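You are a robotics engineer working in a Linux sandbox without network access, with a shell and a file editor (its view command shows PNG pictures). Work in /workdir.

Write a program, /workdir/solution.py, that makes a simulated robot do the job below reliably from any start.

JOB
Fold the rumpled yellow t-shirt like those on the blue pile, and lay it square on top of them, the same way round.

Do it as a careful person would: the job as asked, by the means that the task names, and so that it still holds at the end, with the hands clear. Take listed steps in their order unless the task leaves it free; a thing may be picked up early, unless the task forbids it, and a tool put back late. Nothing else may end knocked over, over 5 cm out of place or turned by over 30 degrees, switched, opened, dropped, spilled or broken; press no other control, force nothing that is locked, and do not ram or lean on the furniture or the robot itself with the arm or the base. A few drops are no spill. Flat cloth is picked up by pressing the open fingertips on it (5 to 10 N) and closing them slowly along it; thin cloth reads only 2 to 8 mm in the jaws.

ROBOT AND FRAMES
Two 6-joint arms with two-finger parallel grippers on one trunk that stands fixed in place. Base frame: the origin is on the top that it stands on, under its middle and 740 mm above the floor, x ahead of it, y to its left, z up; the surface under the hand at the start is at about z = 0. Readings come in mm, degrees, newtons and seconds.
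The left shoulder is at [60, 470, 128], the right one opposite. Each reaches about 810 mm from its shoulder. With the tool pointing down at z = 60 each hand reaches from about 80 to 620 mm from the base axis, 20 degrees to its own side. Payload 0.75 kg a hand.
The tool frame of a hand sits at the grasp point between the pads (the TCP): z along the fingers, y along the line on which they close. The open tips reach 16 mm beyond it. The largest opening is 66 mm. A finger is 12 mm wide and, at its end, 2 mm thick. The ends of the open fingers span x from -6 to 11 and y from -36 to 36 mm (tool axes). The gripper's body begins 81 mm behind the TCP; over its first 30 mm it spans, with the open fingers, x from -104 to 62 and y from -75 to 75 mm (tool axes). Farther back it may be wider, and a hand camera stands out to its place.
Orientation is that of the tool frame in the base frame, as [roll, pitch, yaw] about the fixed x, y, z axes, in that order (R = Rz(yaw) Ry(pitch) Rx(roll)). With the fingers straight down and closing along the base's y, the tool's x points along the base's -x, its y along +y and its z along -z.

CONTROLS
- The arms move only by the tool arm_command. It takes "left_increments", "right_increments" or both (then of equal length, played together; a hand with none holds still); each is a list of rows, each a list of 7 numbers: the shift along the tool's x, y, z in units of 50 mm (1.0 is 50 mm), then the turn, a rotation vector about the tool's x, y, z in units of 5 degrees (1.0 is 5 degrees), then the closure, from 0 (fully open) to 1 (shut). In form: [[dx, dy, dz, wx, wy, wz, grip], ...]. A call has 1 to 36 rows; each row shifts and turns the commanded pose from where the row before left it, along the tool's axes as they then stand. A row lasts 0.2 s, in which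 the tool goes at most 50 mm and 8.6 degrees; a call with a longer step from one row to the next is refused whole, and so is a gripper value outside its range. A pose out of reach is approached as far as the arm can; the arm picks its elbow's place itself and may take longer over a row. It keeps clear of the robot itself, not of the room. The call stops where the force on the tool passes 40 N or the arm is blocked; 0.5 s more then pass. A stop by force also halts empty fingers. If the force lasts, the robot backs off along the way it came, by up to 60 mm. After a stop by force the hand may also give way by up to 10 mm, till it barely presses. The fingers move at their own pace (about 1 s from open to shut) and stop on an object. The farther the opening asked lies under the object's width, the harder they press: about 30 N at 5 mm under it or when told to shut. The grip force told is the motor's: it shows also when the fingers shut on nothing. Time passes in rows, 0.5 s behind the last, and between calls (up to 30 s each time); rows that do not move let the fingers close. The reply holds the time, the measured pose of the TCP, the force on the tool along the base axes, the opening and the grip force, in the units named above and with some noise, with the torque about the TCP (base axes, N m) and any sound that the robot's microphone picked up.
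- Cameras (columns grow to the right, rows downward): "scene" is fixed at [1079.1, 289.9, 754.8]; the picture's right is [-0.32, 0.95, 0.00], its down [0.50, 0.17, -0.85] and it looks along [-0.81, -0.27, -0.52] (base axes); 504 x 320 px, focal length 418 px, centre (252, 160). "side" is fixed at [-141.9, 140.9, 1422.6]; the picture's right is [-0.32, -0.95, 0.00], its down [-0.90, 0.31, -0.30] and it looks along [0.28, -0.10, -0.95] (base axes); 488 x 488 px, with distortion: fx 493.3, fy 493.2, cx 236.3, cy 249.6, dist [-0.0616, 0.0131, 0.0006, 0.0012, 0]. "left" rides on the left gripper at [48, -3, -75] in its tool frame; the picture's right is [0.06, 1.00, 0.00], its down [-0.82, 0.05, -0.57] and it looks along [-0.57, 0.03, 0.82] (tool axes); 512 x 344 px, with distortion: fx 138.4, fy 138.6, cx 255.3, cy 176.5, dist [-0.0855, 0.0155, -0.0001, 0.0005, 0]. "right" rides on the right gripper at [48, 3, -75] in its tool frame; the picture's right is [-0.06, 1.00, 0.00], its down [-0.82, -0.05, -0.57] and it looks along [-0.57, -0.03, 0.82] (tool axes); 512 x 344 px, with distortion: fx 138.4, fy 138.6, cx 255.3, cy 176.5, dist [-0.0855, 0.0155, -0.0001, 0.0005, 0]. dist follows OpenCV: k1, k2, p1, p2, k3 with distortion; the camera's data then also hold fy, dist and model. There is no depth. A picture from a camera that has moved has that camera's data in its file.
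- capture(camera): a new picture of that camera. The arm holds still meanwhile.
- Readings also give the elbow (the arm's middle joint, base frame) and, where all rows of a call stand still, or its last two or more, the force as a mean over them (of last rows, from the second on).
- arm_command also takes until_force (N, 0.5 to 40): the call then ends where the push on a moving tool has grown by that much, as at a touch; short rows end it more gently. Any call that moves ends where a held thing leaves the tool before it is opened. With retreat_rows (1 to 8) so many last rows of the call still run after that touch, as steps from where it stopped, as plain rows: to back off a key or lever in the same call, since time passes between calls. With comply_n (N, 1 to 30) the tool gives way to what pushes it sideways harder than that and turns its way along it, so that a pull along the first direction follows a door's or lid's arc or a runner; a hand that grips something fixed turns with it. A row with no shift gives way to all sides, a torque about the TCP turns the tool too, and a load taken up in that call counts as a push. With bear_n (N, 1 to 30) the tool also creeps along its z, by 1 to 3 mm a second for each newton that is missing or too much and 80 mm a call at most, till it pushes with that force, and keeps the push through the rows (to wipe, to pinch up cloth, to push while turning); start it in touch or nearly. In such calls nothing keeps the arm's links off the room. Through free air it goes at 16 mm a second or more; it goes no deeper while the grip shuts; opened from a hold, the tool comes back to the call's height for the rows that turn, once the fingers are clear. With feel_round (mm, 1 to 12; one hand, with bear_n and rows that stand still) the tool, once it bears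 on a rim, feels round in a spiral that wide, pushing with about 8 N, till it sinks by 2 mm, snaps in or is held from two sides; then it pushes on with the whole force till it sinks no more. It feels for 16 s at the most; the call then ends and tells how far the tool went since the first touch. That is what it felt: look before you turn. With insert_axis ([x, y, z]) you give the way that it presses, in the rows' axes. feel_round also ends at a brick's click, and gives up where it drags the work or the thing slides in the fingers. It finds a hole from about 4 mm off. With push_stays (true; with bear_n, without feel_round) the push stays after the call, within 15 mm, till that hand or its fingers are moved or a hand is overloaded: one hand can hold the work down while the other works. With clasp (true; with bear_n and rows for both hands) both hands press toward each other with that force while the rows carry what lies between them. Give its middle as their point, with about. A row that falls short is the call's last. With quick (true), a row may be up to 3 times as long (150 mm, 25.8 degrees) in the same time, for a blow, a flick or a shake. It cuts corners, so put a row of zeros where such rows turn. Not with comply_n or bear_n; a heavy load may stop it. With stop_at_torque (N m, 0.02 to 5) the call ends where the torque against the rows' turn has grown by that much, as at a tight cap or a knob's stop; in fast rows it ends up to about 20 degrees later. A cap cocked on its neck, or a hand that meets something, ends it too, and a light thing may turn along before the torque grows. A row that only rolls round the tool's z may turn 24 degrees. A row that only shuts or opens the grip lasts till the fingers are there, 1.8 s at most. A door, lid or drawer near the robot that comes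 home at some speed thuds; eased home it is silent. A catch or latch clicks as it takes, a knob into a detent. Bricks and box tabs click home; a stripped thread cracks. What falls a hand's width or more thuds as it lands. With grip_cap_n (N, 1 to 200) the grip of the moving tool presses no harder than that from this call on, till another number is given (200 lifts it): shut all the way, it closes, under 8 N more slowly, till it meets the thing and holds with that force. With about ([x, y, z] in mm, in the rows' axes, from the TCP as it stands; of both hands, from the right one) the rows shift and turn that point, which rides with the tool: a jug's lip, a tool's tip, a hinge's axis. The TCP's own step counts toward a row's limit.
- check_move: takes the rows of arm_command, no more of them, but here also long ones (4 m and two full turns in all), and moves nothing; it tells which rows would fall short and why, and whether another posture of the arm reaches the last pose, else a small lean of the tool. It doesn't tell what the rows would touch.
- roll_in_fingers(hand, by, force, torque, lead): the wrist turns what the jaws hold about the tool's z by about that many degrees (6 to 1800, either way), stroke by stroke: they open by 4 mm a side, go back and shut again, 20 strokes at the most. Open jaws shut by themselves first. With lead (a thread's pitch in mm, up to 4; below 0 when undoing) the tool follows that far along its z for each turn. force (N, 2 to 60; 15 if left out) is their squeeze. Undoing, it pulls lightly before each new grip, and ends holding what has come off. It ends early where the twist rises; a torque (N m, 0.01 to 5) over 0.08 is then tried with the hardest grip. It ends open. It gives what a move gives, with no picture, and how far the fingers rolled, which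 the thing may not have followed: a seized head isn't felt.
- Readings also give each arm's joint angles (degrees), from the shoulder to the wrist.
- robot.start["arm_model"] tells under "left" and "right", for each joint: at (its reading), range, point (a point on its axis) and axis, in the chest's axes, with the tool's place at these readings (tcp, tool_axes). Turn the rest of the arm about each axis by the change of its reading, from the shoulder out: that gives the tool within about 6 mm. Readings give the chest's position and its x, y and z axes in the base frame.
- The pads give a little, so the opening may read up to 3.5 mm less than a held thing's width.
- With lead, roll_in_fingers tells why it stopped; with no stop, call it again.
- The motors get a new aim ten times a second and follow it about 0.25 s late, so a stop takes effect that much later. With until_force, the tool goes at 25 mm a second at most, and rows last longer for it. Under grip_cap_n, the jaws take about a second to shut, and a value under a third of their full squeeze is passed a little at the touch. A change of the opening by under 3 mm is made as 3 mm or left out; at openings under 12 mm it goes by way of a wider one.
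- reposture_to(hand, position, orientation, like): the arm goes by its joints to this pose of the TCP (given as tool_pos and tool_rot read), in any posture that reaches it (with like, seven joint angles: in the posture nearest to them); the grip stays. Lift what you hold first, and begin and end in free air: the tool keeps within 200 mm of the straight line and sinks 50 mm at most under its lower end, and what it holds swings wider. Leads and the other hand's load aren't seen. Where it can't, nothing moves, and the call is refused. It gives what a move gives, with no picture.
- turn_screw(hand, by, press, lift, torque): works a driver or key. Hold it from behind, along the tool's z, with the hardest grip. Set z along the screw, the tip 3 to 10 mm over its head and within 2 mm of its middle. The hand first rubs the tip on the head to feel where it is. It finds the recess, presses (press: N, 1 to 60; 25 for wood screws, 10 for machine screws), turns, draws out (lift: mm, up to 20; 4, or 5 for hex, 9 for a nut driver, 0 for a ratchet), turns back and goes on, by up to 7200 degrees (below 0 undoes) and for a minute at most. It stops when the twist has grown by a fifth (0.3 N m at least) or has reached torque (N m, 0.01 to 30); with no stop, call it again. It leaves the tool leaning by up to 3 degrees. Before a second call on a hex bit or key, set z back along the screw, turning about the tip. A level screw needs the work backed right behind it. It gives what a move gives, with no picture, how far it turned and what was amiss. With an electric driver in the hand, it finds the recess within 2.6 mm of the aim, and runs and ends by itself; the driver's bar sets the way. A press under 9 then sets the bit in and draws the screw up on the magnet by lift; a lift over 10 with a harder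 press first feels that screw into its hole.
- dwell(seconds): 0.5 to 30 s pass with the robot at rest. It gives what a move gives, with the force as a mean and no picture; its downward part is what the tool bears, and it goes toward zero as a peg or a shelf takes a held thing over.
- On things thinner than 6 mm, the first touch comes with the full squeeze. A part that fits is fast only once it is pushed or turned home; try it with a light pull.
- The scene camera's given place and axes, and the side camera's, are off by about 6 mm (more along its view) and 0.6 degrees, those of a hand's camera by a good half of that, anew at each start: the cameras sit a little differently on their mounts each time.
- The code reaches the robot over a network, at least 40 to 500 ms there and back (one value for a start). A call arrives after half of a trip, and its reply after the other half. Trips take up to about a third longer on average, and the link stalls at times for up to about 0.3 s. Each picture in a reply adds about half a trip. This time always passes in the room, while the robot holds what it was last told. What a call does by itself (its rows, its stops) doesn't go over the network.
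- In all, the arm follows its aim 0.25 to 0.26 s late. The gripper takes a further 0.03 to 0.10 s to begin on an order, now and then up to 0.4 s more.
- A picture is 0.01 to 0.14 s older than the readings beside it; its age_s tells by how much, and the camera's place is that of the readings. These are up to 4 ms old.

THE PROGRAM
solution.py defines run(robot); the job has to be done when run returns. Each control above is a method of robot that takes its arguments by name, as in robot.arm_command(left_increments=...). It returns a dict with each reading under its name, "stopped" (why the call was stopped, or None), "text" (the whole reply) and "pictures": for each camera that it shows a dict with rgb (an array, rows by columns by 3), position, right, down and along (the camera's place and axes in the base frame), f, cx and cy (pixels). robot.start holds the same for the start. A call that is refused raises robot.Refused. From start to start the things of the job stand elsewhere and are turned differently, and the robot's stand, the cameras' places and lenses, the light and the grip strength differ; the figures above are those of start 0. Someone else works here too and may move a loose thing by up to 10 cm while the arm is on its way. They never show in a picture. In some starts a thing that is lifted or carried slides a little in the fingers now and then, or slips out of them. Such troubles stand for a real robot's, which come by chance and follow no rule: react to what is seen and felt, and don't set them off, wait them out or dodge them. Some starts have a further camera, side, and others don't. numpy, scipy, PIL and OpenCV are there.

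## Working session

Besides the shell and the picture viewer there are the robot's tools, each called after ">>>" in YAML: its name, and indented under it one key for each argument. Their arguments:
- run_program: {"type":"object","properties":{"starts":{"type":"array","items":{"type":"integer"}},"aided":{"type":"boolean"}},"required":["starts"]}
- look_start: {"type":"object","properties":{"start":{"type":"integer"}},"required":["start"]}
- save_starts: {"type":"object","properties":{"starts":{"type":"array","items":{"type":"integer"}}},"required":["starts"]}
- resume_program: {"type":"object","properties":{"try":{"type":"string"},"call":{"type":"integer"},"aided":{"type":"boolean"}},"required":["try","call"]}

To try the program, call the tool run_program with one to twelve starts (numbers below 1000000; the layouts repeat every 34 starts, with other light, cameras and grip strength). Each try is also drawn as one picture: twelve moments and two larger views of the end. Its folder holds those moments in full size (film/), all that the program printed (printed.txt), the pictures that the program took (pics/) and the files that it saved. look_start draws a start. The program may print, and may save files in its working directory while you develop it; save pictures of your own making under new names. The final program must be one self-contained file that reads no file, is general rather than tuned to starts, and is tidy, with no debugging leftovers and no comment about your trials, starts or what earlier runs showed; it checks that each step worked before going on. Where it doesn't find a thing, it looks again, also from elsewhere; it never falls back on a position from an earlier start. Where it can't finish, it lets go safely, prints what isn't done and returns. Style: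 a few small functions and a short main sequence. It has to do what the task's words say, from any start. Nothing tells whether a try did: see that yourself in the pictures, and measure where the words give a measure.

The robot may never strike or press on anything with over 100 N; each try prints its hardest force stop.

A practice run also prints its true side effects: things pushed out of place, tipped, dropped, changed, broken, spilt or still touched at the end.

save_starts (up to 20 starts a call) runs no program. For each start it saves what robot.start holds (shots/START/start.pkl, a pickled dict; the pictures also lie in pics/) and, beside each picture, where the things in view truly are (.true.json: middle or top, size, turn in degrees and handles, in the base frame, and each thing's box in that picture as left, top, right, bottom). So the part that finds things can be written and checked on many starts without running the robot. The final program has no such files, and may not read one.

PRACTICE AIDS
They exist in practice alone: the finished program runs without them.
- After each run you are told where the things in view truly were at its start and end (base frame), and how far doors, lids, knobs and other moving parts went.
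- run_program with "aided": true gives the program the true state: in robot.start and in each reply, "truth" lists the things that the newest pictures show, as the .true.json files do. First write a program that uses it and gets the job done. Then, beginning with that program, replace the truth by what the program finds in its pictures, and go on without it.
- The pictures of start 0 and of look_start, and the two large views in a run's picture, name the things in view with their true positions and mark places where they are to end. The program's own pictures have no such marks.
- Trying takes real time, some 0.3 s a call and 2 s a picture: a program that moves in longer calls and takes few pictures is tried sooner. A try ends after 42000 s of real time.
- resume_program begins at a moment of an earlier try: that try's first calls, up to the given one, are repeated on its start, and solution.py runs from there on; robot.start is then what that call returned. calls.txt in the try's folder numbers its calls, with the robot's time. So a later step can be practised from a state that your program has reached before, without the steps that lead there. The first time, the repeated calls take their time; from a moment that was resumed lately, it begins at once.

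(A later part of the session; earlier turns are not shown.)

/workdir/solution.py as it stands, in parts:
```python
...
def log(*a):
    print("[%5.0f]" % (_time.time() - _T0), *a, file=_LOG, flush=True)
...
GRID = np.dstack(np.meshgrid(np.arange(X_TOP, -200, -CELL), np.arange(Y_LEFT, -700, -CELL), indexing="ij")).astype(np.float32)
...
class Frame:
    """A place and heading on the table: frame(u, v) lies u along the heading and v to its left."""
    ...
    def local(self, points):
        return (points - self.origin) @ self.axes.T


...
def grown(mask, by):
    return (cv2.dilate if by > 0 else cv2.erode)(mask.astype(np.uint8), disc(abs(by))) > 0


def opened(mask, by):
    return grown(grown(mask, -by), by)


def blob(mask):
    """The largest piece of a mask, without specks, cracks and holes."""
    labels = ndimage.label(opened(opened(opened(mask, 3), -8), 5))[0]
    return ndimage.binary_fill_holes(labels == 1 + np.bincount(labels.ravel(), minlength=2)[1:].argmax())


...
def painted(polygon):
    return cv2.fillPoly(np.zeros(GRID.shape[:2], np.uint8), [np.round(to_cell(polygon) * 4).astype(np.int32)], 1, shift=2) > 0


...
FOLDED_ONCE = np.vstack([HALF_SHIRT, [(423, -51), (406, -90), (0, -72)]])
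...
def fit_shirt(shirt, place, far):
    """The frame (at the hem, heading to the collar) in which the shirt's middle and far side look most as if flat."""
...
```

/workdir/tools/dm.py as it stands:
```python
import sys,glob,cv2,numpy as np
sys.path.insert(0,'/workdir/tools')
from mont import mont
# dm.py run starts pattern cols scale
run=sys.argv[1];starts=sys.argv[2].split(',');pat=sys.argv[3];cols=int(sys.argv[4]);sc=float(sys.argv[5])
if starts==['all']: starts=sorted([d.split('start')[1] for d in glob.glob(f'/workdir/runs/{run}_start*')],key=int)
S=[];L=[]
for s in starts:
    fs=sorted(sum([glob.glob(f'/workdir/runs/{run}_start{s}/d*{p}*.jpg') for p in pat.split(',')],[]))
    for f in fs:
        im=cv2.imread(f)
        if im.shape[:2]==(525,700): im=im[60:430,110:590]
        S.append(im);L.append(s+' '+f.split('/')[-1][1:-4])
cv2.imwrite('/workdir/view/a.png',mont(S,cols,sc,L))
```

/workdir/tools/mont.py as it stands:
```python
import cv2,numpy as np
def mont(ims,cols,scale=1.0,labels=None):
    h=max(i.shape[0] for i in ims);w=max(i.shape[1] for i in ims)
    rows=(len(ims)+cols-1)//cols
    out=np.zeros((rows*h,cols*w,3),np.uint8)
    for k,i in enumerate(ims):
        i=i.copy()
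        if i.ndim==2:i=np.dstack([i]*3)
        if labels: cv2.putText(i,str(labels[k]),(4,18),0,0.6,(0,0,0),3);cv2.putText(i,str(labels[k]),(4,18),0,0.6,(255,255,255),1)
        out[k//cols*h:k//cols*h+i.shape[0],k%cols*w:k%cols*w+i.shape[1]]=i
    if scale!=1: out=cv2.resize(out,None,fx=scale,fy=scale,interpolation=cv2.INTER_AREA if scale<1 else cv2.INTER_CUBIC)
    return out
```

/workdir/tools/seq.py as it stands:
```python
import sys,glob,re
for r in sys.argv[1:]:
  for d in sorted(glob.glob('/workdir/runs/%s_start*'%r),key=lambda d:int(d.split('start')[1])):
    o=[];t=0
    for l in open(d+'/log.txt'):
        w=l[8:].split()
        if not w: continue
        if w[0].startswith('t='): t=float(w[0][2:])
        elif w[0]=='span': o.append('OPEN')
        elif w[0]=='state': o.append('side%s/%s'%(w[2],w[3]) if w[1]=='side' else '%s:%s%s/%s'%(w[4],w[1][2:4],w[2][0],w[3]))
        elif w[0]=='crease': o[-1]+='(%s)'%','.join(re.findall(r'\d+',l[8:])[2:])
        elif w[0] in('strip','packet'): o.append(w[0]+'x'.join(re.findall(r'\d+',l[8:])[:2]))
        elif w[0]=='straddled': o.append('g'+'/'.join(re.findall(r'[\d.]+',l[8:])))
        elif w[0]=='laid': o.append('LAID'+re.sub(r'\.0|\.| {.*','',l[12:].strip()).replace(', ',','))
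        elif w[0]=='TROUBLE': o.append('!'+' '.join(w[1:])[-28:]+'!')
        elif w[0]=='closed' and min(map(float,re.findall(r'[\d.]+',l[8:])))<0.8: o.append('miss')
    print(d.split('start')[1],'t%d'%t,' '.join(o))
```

```bash
cd /workdir; python tools/seq.py 063; for d in runs/063_*; do echo "$(basename $d): $(grep ' t=' $d/log.txt | grep -oE "(\['.*|[a-z]+ would.*|force .*)" | cut -c1-90 | sed -E 's/[0-9.]+/N/g' | sort | uniq -c | sort -rn | head -3 | tr '\n' ';')"; done; python tools/dm.py 063 all laid 6 0.9
```

```text
340 t872 side0/36 OPEN side1/92 0:78d/75+87 side0/105 OPEN side1/87 0:93d/11+34 1:93u/10+23 2:93d/23+26 3:96u/3+22(70,84) 4:91d/9+62 5:94u/1+45(93,76) 6:92d/4+55 side1/107 OPEN side1/98 0:82d/117+6 side0/102 OPEN side0/92 OPEN side1/90 0:91u/40+13 1:96d/13+15(122,105) 2:95u/9+12(70,98) 3:94d/12+35(80,82) strip437x172 packet216x174 g6.2/7.5 LAID[[18,7],[6,8]] [ 15 -39] 85
341 t305 side0/30 OPEN side1/90 0:94u/26+4 1:95d/10+11(70,89) strip425x169 packet205x169 g7.2/7.2 LAID[[13,1],[5,16]] [ 14 -30] 84
343 t572 side0/29 OPEN side1/83 0:89u/20+22 1:94d/12+13(88,68) 2:90u/6+61 3:93d/13+21 4:88u/13+72 side1/92 OPEN side1/84 0:95u/36+9 1:97d/14+8(62,75) 2:96u/14+19(78,92) 3:96d/3+23(72,80) strip420x182 packet198x182 g9.2/7.4 LAID[[6,6],[15,7]] [ 4 -7] 88
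344 t413 side0/32 OPEN side1/90 0:9u/54+7 1:94d/3+14(38,80) 2:95u/21+14(93,90) 3:95d/4+23(98,95) strip431x187 packet204x193 g9.2/7.7 LAID[[4,6],[21,1]] [-13  -0] 91
345 t373 side0/29 OPEN side0/80 OPEN side1/101 0:95u/5+40 1:96d/2+20(77,76) strip421x167 packet198x175 g9.0/5.4 LAID[[1,4],[16,-1]] [ 12 -28] 83
347 t1163 side0/30 OPEN side1/91 0:93u/20+12 1:97d/6+8(89,96) strip429x177 packet205x184 g8.7/6.8 LAID[[10,-2],[18,18]] [  6 -26] 87 !s not lie neatly on the pile! side0/48 OPEN side0/64 OPEN side1/100 OPEN side0/71 OPEN side0/88 OPEN side0/77 OPEN side0/58 OPEN side1/100 0:89d/15+55 1:94u/10+26(79,67) 2:95d/11+35(78,85) strip416x177 packet198x180 g8.2/7.5 LAID[[8,2],[8,13]] [ -4 -22] 87
352 t1067 side0/33 OPEN side0/61 OPEN side1/95 0:82d/24+7 side1/109 0:88d/39+27 side1/117 OPEN side1/91 0:97d/5+6 1:96u/1+27(78,71) 2:95d/4+28(72,73) 3:93u/5+37(85,69) 4:95d/3+39(78,72) 5:93u/5+39(74,76) 6:93d/0+52 side1/103 OPEN side1/82 0:88d/87+25 side1/122 OPEN side0/81 OPEN side1/112 OPEN side1/106 OPEN side0/66 OPEN side1/96 OPEN side0/64 OPEN side1/83 0:67d/105+28 !uld not be laid flat in time!
353 t373 side0/29 OPEN side0/73 OPEN side1/95 0:94u/15+13 1:96d/11+16(90,100) strip424x183 packet205x186 g8.0/7.0 LAID[[9,4],[11,12]] [  4 -18] 85
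356 t997 side0/30 OPEN side1/117 OPEN side0/108 OPEN side1/94 OPEN side1/98 OPEN side0/119 OPEN side1/96 OPEN side1/92 OPEN side0/65 OPEN side1/96 OPEN side1/91 OPEN side1/83 0:91u/13+9 1:96d/16+6(83,96) strip411x179 packet203x186 g6.4/8.8 LAID[[4,0],[8,-2]] [ -2 -14] 91
366 t793 side0/37 OPEN side0/84 OPEN side1/103 OPEN side0/90 OPEN side0/86 OPEN side0/64 OPEN side0/70 OPEN side1/94 OPEN side1/99 0:87d/16+3 side1/123 0:88u/11+6 side1/128 OPEN side1/102 0:97u/5+11 1:96d/7+9(77,93) strip427x175 packet208x170 g7.6/8.3 LAID[[9,-2],[17,-2]] [ 15 -10] 88
368 t542 side0/31 OPEN side0/72 OPEN side1/99 0:81d/14+3 side1/100 0:90u/14+3 1:93d/13+5 2:93u/6+3 3:93d/8+19 4:96u/4+20(78,84) 5:95d/3+29(87,80) strip410x190 packet208x188 g8.7/8.4 LAID[[11,-4],[13,10]] [12 -1] 88
373 t1173 side0/29 OPEN side1/94 0:95u/6+25 1:95d/8+15(79,111) 2:93u/16+13 3:93d/11+9 4:94u/10+14(70,68) 5:93d/4+16(80,75) strip440x183 packet212x175 g9.0/7.5 LAID[[9,8],[21,1]] [3 1] 86 !s not lie neatly on the pile! side0/62 OPEN side1/80 OPEN side0/61 OPEN side0/88 OPEN side1/79 0:81d/69+86 side0/92 OPEN side1/79 0:89d/43+42 1:86u/14+40 side1/87 OPEN side0/85 OPEN side1/76 0:93u/14+23 1:92d/10+10 2:93u/5+11 3:92d/6+22 4:93u/1+19 5:92d/2+27 !uld not be laid flat in time!
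063_start340: 
063_start341: 
063_start343: 
063_start344: 
063_start345: 
063_start347: 
063_start352: 
063_start353: 
063_start356: 
063_start366:       1 arm would meet the robot's body; short by N mm and N degrees)"];
063_start368:       1 arm would meet the robot's body; short by N mm and N degrees)"];
063_start373: 
```

View /workdir/view/a.png

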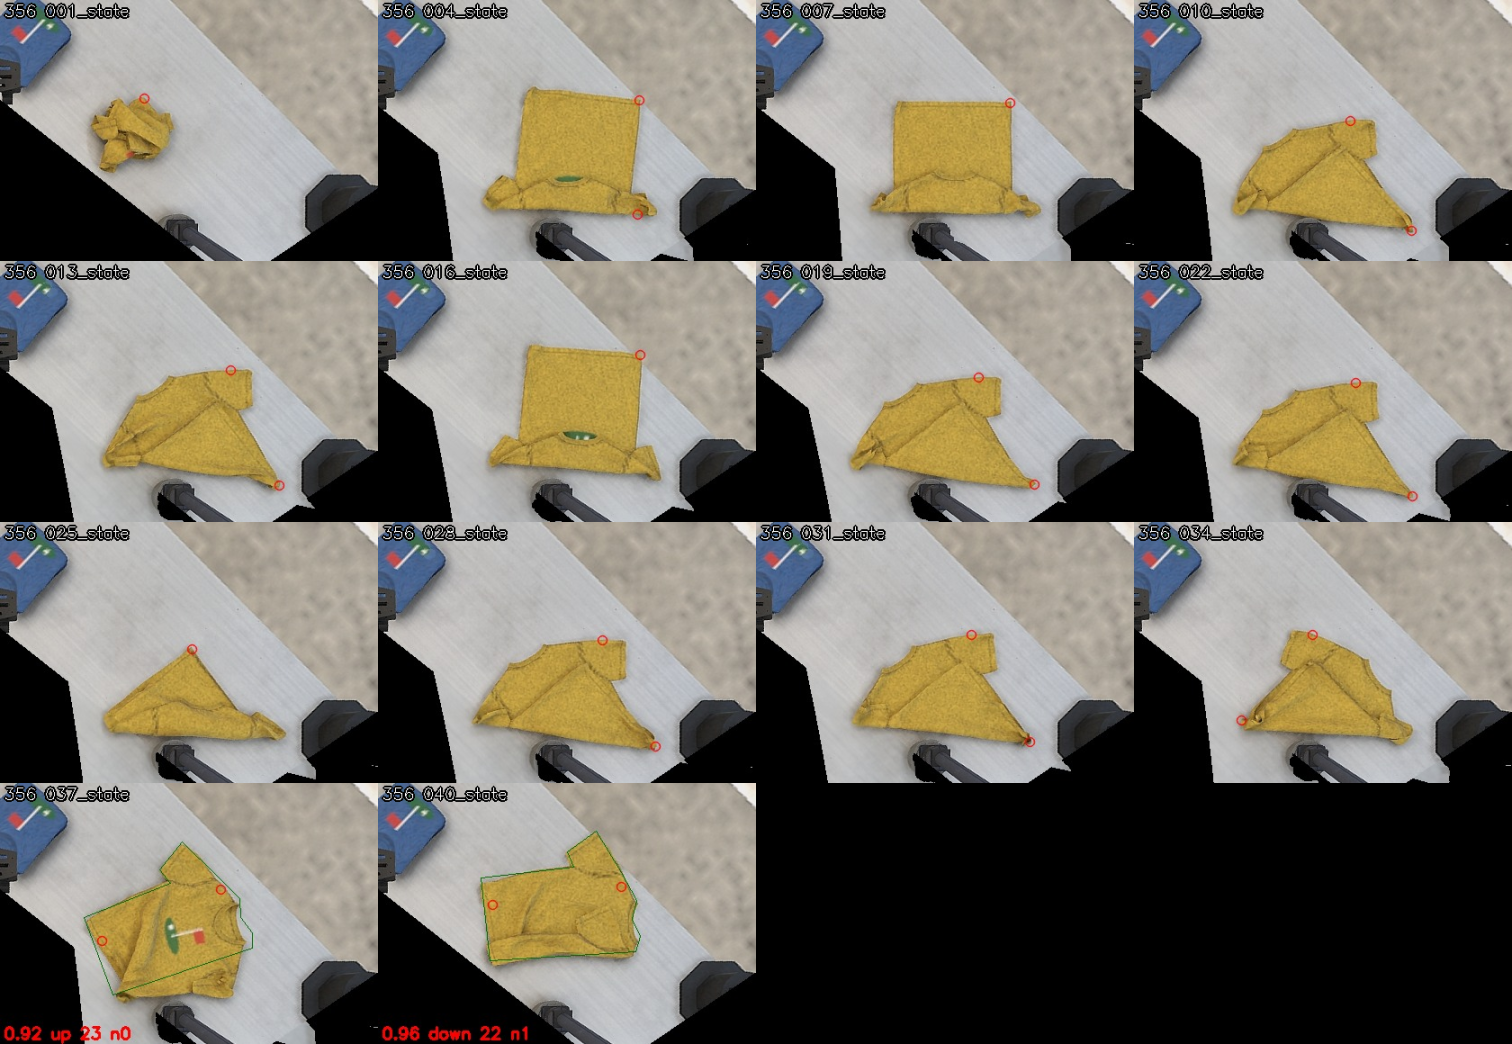

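```bash
cd /workdir; python tools/dm.py 063 356 state 4 0.9; grep -E "opening|span|TROUBLE" runs/063_start356/log.txt | cut -c8-40 | tr '\n' ';'
```

```text
 opening 0; span 404.9148622313835; opening 1; span 367.6984412474849; opening 2; span 447.7785411144231; opening 0; span 432.8197186943894; opening 1; span 397.2589698930719; opening 2; span 461.95289093137984; opening 0; span 450.6353561387507; opening 1; span 398.8468955265774; opening 2; span 454.27631247744614; opening 0; span 429.18977015188676; opening 1; span 400.9361853638983;
```

View /workdir/view/a.png

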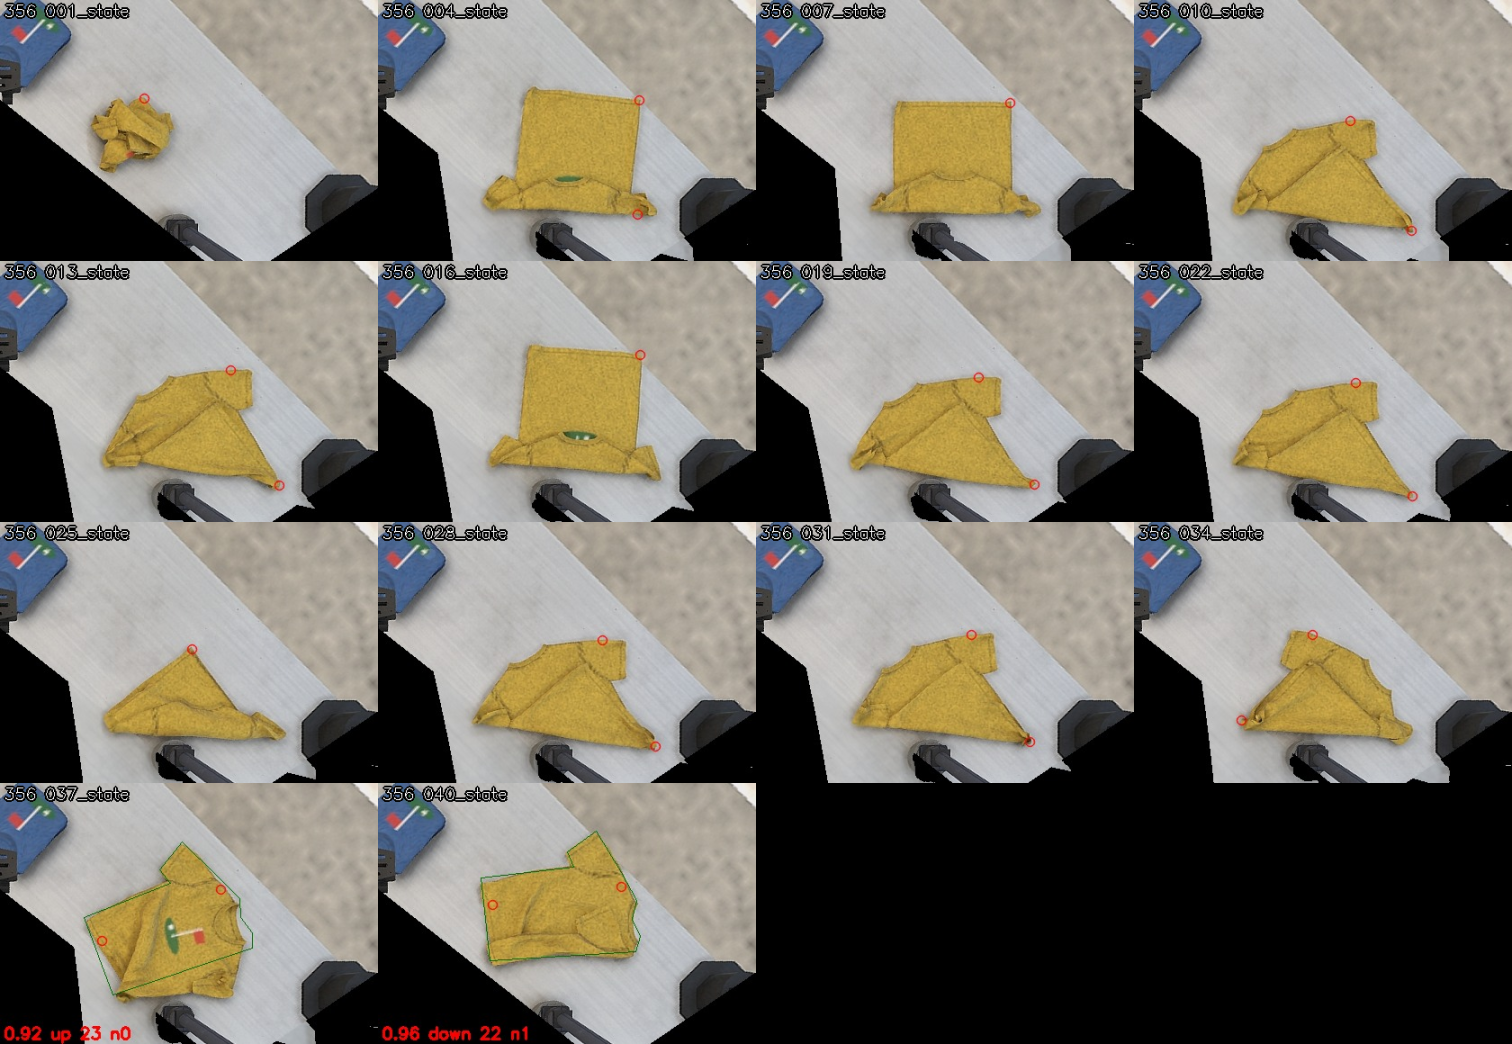

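```bash
cd /workdir; python tools/dm.py 063 352 state 6 0.72; cp view/a.png view/b.png; python tools/dm.py 063 366 state 6 0.72; for s in 352 366; do grep -E "opening|span|TROUBLE" runs/063_start$s/log.txt | cut -c8-18 | tr '\n' ';'; echo; done; grep -h "would meet" runs/063_start36[68]/log.txt | cut -c1-330
```

```text
 opening 0; span 348.5; opening 1; span 421.1; opening 1; span 424.9; opening 1; span 380.8; opening 1; span 419.7; opening 2; span 379.4; opening 0; span 436.2; opening 1; span 402.1; opening 2; span 424.4; opening 0; span 425.1; opening 1; span 420.3; TROUBLE th;
 opening 0; span 404.7; opening 1; span 435.1; opening 2; span 405.0; opening 0; span 417.2; opening 1; span 334.2; opening 2; span 417.0; opening 0; span 372.9; opening 1; span 414.9; opening 1; span 411.4;
[ 2022] t=148.1 | l [139, -69, 37] e[3, -2, -4] w4.3 F[-1, 11, -1] | r [258, -499, 39] e[10, 3, 1] w2.9 F[1, 2, 2]  ["right hand out of reach, approached as far as the arm can: row 15 (row 15: the arm would meet the robot's body; short by 8.0 mm and 2.0 degrees)"]
[ 2207] t=176.6 | l [152, -78, 37] e[-1, -1, -3] w3.0 F[0, 9, 0] | r [258, -470, 39] e[9, 2, 3] w3.9 F[0, 2, 2]  ["right hand out of reach, approached as far as the arm can: row 15 (row 15: the arm would meet the robot's body; short by 10.0 mm and 1.0 degrees)"]
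```

View /workdir/view/b.png

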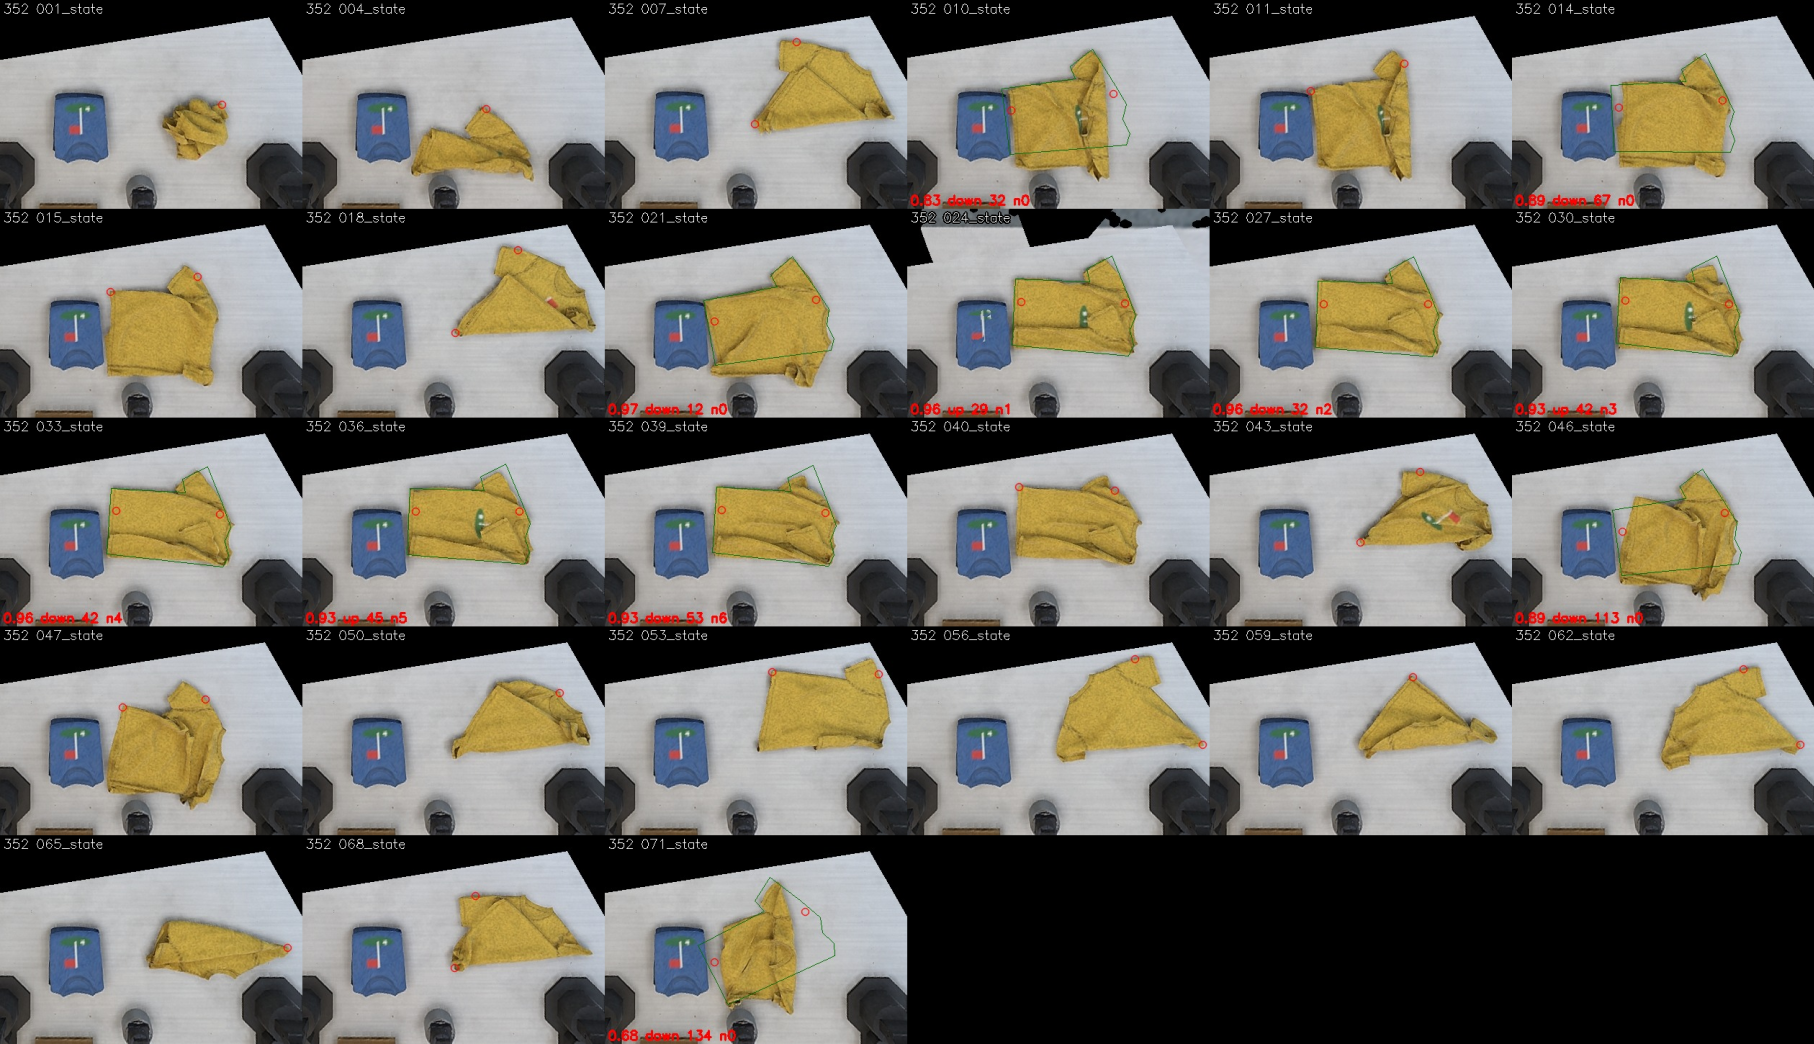

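View /workdir/view/a.png

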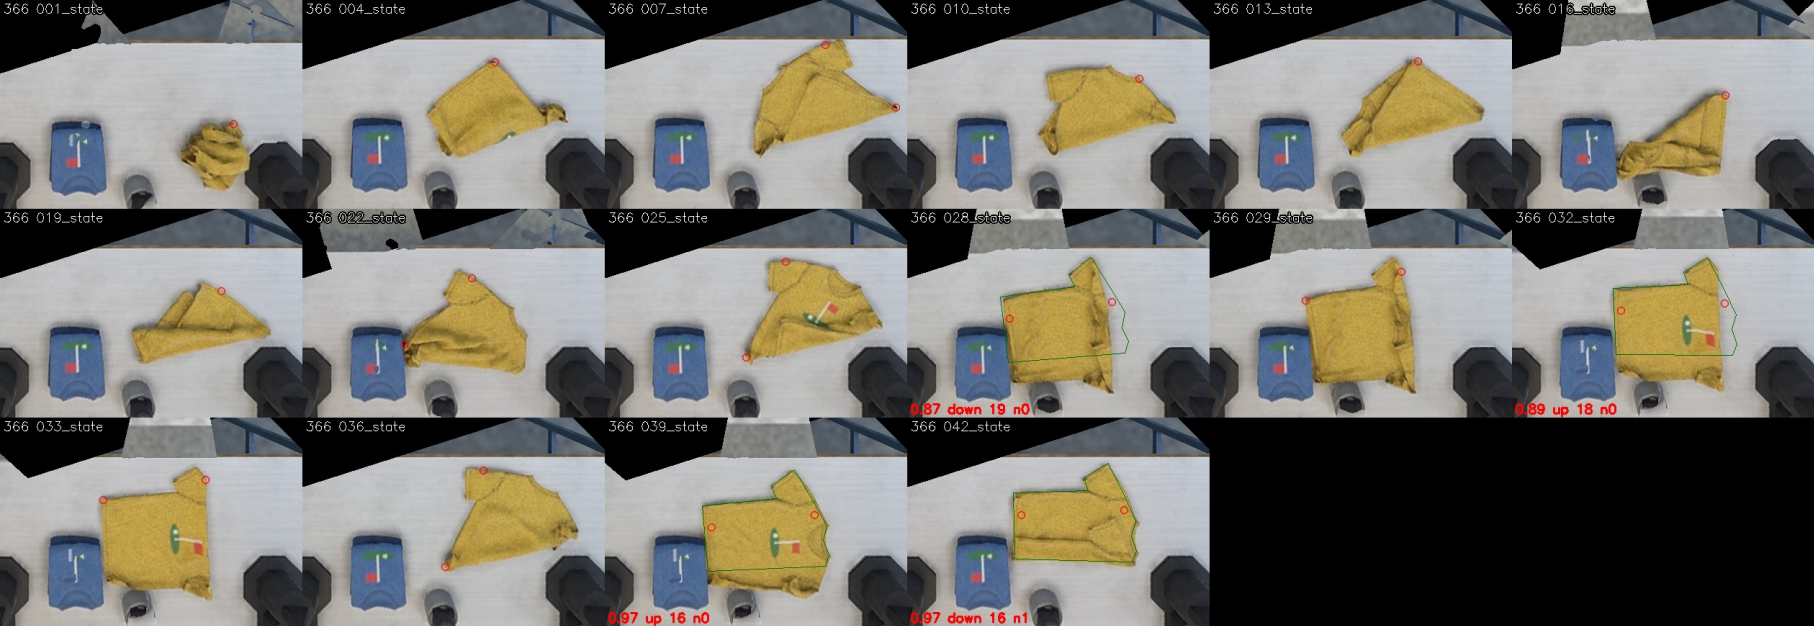

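```bash
cd /workdir; python tools/dm.py 063 373 state 6 0.72; cp view/a.png view/b.png; python tools/dm.py 063 347,368 state 6 0.72; for s in 373 347; do grep -E "opening|span|TROUBLE" runs/063_start$s/log.txt | cut -c8-18 | tr '\n' ';'; echo; done
```

```text
 opening 0; span 442.1; TROUBLE th; opening 0; span 333.8; opening 1; span 334.6; opening 2; span 399.3; opening 0; span 371.0; opening 1; span 404.3; opening 1; span 418.0; opening 2; span 407.6; TROUBLE th;
 opening 0; span 443.3; TROUBLE th; opening 0; span 426.6; opening 1; span 451.6; opening 2; span 394.3; opening 0; span 418.5; opening 1; span 407.3; opening 2; span 406.1; opening 0; span 408.9;
```

View /workdir/view/b.png

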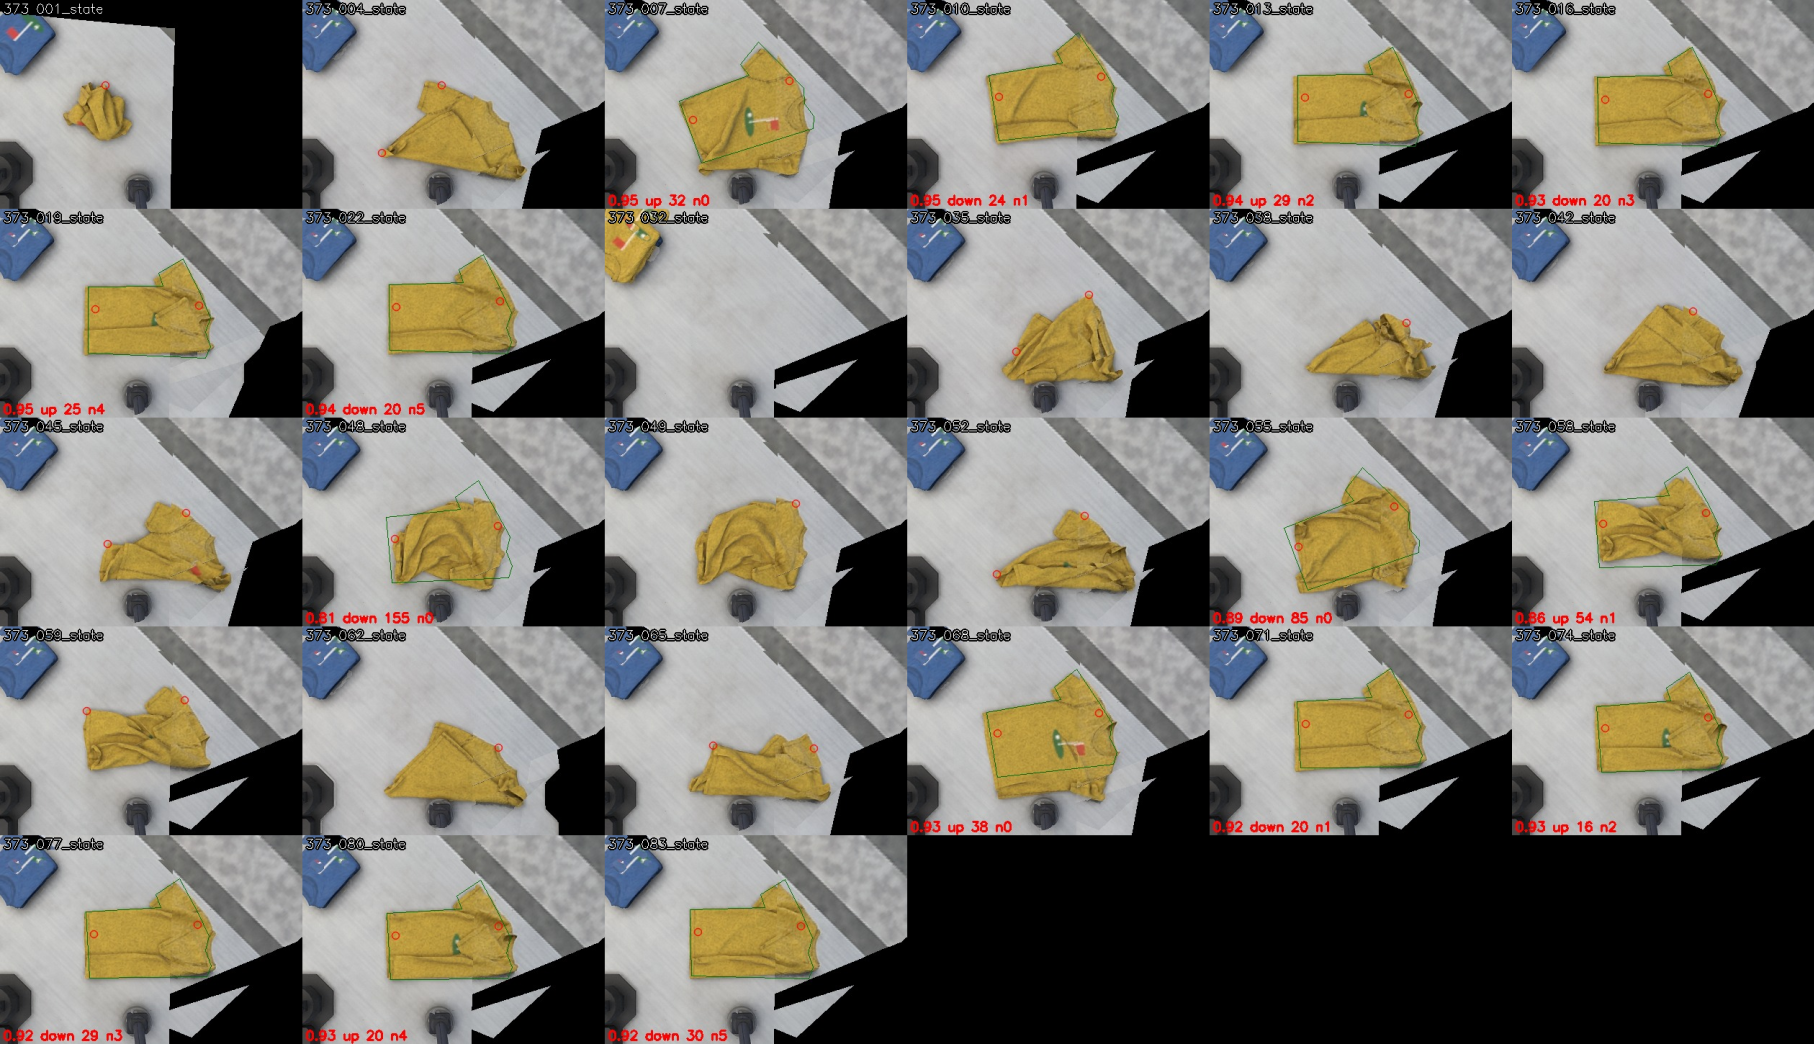

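View /workdir/view/a.png

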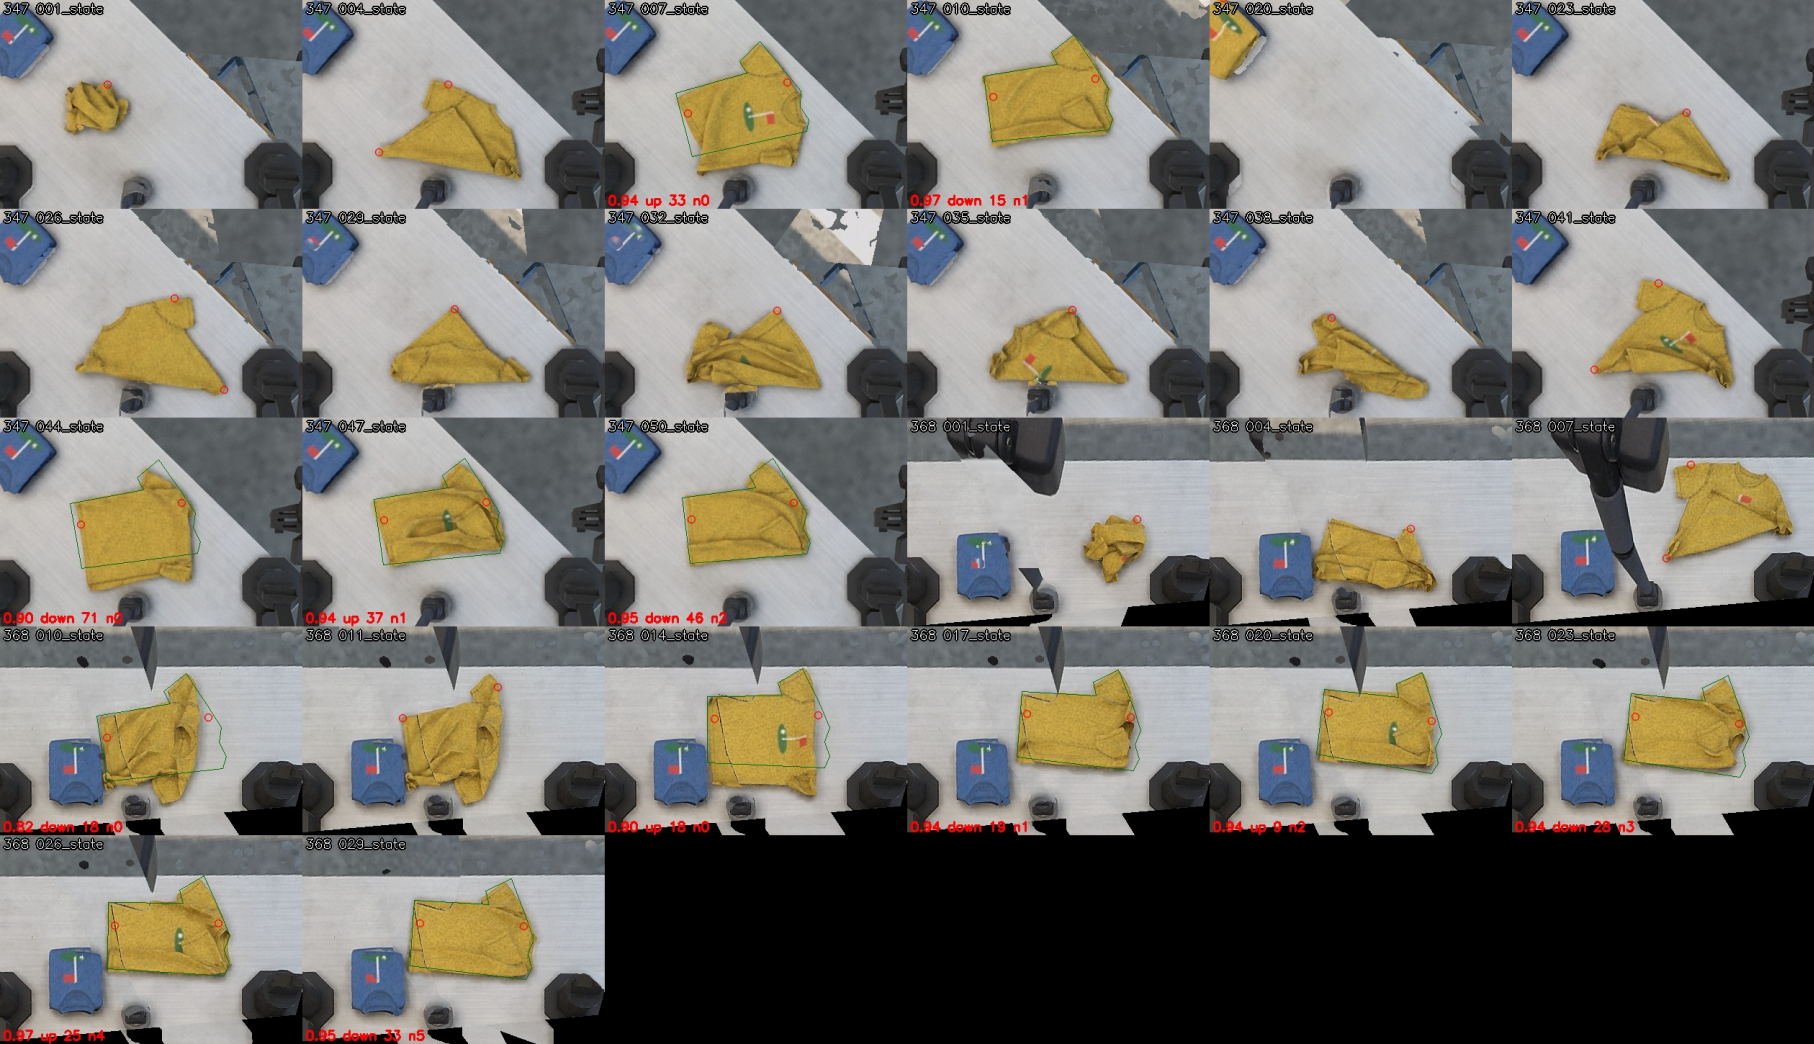

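```bash
cd /workdir; mkdir -p /tmp/fake_start1; cat > tools/like.py <<'E'
import sys,os,re,glob,cv2,numpy as np,pickle
os.chdir('/tmp/fake_start1');G={};exec(open('/workdir/solution.py').read(),G);globals().update(G)
sys.path.insert(0,'/workdir/tools');from mont import mont
out=[]
for d in sorted(glob.glob('/workdir/runs/06[03]_*')):
    L=open(d+'/log.txt').read()
    far=-1 if int(d.split('start')[1])%34 in (0,1,2,5,6,9,10,13,15,18,19,25,31) else 1
    for m in re.finditer(r'state (0\.\d+) (up|down) (\d+)\+(\d+) (\d) \[.*?\] (-?[\d.]+)\n.*?saved (\d+) state',L):
        lk,ud,o0,o1,n,ang,k=m.groups()
        if n=='0' or ud=='up' or int(o0)>24 or int(o1)>45 or float(lk)<0.9: continue
        im=cv2.imread('%s/d%03d_state.jpg'%(d,int(k)));b,g,r=np.moveaxis(im.astype(float),2,0)
        mask=np.zeros(GRID.shape[:2],bool);mask[60:350,90:510]=((np.minimum(r,g)-b)/(im.max(2)+1.)>0.25)&(g>0.62*r)&(g<1.03*r)
        shirt=blob(opened(mask,-5));f,l=fit_shirt(shirt,Frame((0,0),float(ang)),far)
        model=painted(f(FOLDED_ONCE*[1,far]));counts=painted(f(np.array([(-60,-60),(480,-60),(480,310),(-60,310)])*[1,far]))
        u=f.local(GRID)[...,0];v=f.local(GRID)[...,1]*far
        miss=(model&~shirt&counts).sum()/model.sum();ex=(~model&shirt&counts).sum()/model.sum();ex10=(~grown(model,10)&shirt&counts).sum()/model.sum()
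        length=(shirt&(np.abs(v)<55)).sum()*6.25/110
        out.append((length,d[-3:],n,float(lk),l,miss,ex,ex10,o0,o1,im))
out.sort(key=lambda x:x[0])
for o in out: print('%.0f %s n%s logged %.3f now %.3f miss %.3f ex %.3f ex10 %.3f %s+%s'%o[:-1])
cv2.imwrite('/workdir/view/a.png',mont([o[-1][20:240,70:350] for o in out],7,0.95,['%.0f %s n%s'%o[:3] for o in out]))
E
python tools/like.py
```

```text
383 318 n1 logged 0.922 now 0.919 miss 0.065 ex 0.016 ex10 0.002 13+33
386 368 n1 logged 0.935 now 0.932 miss 0.053 ex 0.015 ex10 0.000 13+5
390 368 n3 logged 0.936 now 0.935 miss 0.054 ex 0.011 ex10 0.000 8+19
390 325 n1 logged 0.924 now 0.914 miss 0.081 ex 0.006 ex10 0.001 22+34
394 344 n1 logged 0.946 now 0.949 miss 0.038 ex 0.013 ex10 0.000 3+14
396 343 n1 logged 0.947 now 0.941 miss 0.043 ex 0.016 ex10 0.000 12+13
398 343 n3 logged 0.936 now 0.935 miss 0.045 ex 0.020 ex10 0.003 13+21
400 343 n1 logged 0.973 now 0.968 miss 0.021 ex 0.011 ex10 0.000 14+8
401 330 n1 logged 0.968 now 0.967 miss 0.014 ex 0.019 ex10 0.000 17+15
408 356 n1 logged 0.964 now 0.965 miss 0.020 ex 0.015 ex10 0.000 16+6
412 325 n1 logged 0.973 now 0.972 miss 0.013 ex 0.015 ex10 0.000 12+16
415 353 n1 logged 0.967 now 0.965 miss 0.013 ex 0.022 ex10 0.001 11+16
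416 347 n2 logged 0.950 now 0.947 miss 0.036 ex 0.017 ex10 0.002 11+35
417 306 n1 logged 0.973 now 0.974 miss 0.015 ex 0.011 ex10 0.000 12+16
417 343 n3 logged 0.965 now 0.960 miss 0.019 ex 0.021 ex10 0.002 3+23
418 345 n1 logged 0.965 now 0.966 miss 0.015 ex 0.018 ex10 0.000 2+20
418 366 n1 logged 0.966 now 0.969 miss 0.007 ex 0.024 ex10 0.000 7+9
420 347 n1 logged 0.973 now 0.969 miss 0.010 ex 0.021 ex10 0.000 6+8
420 315 n1 logged 0.975 now 0.976 miss 0.008 ex 0.016 ex10 0.000 7+8
420 352 n4 logged 0.956 now 0.956 miss 0.024 ex 0.020 ex10 0.003 3+39
420 340 n1 logged 0.966 now 0.970 miss 0.005 ex 0.024 ex10 0.000 13+15
421 322 n1 logged 0.974 now 0.967 miss 0.009 ex 0.024 ex10 0.001 7+13
422 306 n5 logged 0.957 now 0.959 miss 0.021 ex 0.021 ex10 0.001 17+30
422 311 n2 logged 0.961 now 0.960 miss 0.019 ex 0.021 ex10 0.002 3+29
423 315 n4 logged 0.952 now 0.953 miss 0.023 ex 0.024 ex10 0.002 7+44
423 315 n2 logged 0.968 now 0.967 miss 0.011 ex 0.022 ex10 0.001 5+15
423 352 n2 logged 0.957 now 0.961 miss 0.018 ex 0.020 ex10 0.003 4+28
426 313 n1 logged 0.957 now 0.958 miss 0.007 ex 0.035 ex10 0.000 12+2
427 321 n2 logged 0.967 now 0.966 miss 0.009 ex 0.025 ex10 0.000 0+2
427 306 n2 logged 0.960 now 0.960 miss 0.012 ex 0.028 ex10 0.002 7+22
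427 311 n3 logged 0.953 now 0.955 miss 0.023 ex 0.022 ex10 0.003 7+32
427 341 n1 logged 0.952 now 0.954 miss 0.003 ex 0.043 ex10 0.003 10+11
428 373 n1 logged 0.952 now 0.952 miss 0.002 ex 0.046 ex10 0.005 8+15
428 306 n3 logged 0.958 now 0.963 miss 0.015 ex 0.023 ex10 0.001 19+17
429 321 n2 logged 0.963 now 0.965 miss 0.009 ex 0.027 ex10 0.000 1+10
429 344 n3 logged 0.951 now 0.954 miss 0.010 ex 0.036 ex10 0.005 4+23
430 368 n5 logged 0.954 now 0.955 miss 0.016 ex 0.029 ex10 0.002 3+29
430 318 n1 logged 0.961 now 0.956 miss 0.014 ex 0.029 ex10 0.007 4+18
433 340 n2 logged 0.933 now 0.936 miss 0.027 ex 0.037 ex10 0.007 23+26
435 322 n3 logged 0.957 now 0.961 miss 0.005 ex 0.034 ex10 0.002 6+12
436 340 n3 logged 0.943 now 0.944 miss 0.015 ex 0.041 ex10 0.007 12+35
439 373 n5 logged 0.939 now 0.940 miss 0.009 ex 0.052 ex10 0.007 4+16
439 373 n5 logged 0.924 now 0.928 miss 0.016 ex 0.056 ex10 0.015 2+27
440 373 n3 logged 0.935 now 0.937 miss 0.008 ex 0.055 ex10 0.007 11+9
444 373 n3 logged 0.925 now 0.924 miss 0.014 ex 0.062 ex10 0.016 6+22
447 373 n1 logged 0.920 now 0.921 miss 0.011 ex 0.069 ex10 0.022 10+10
```

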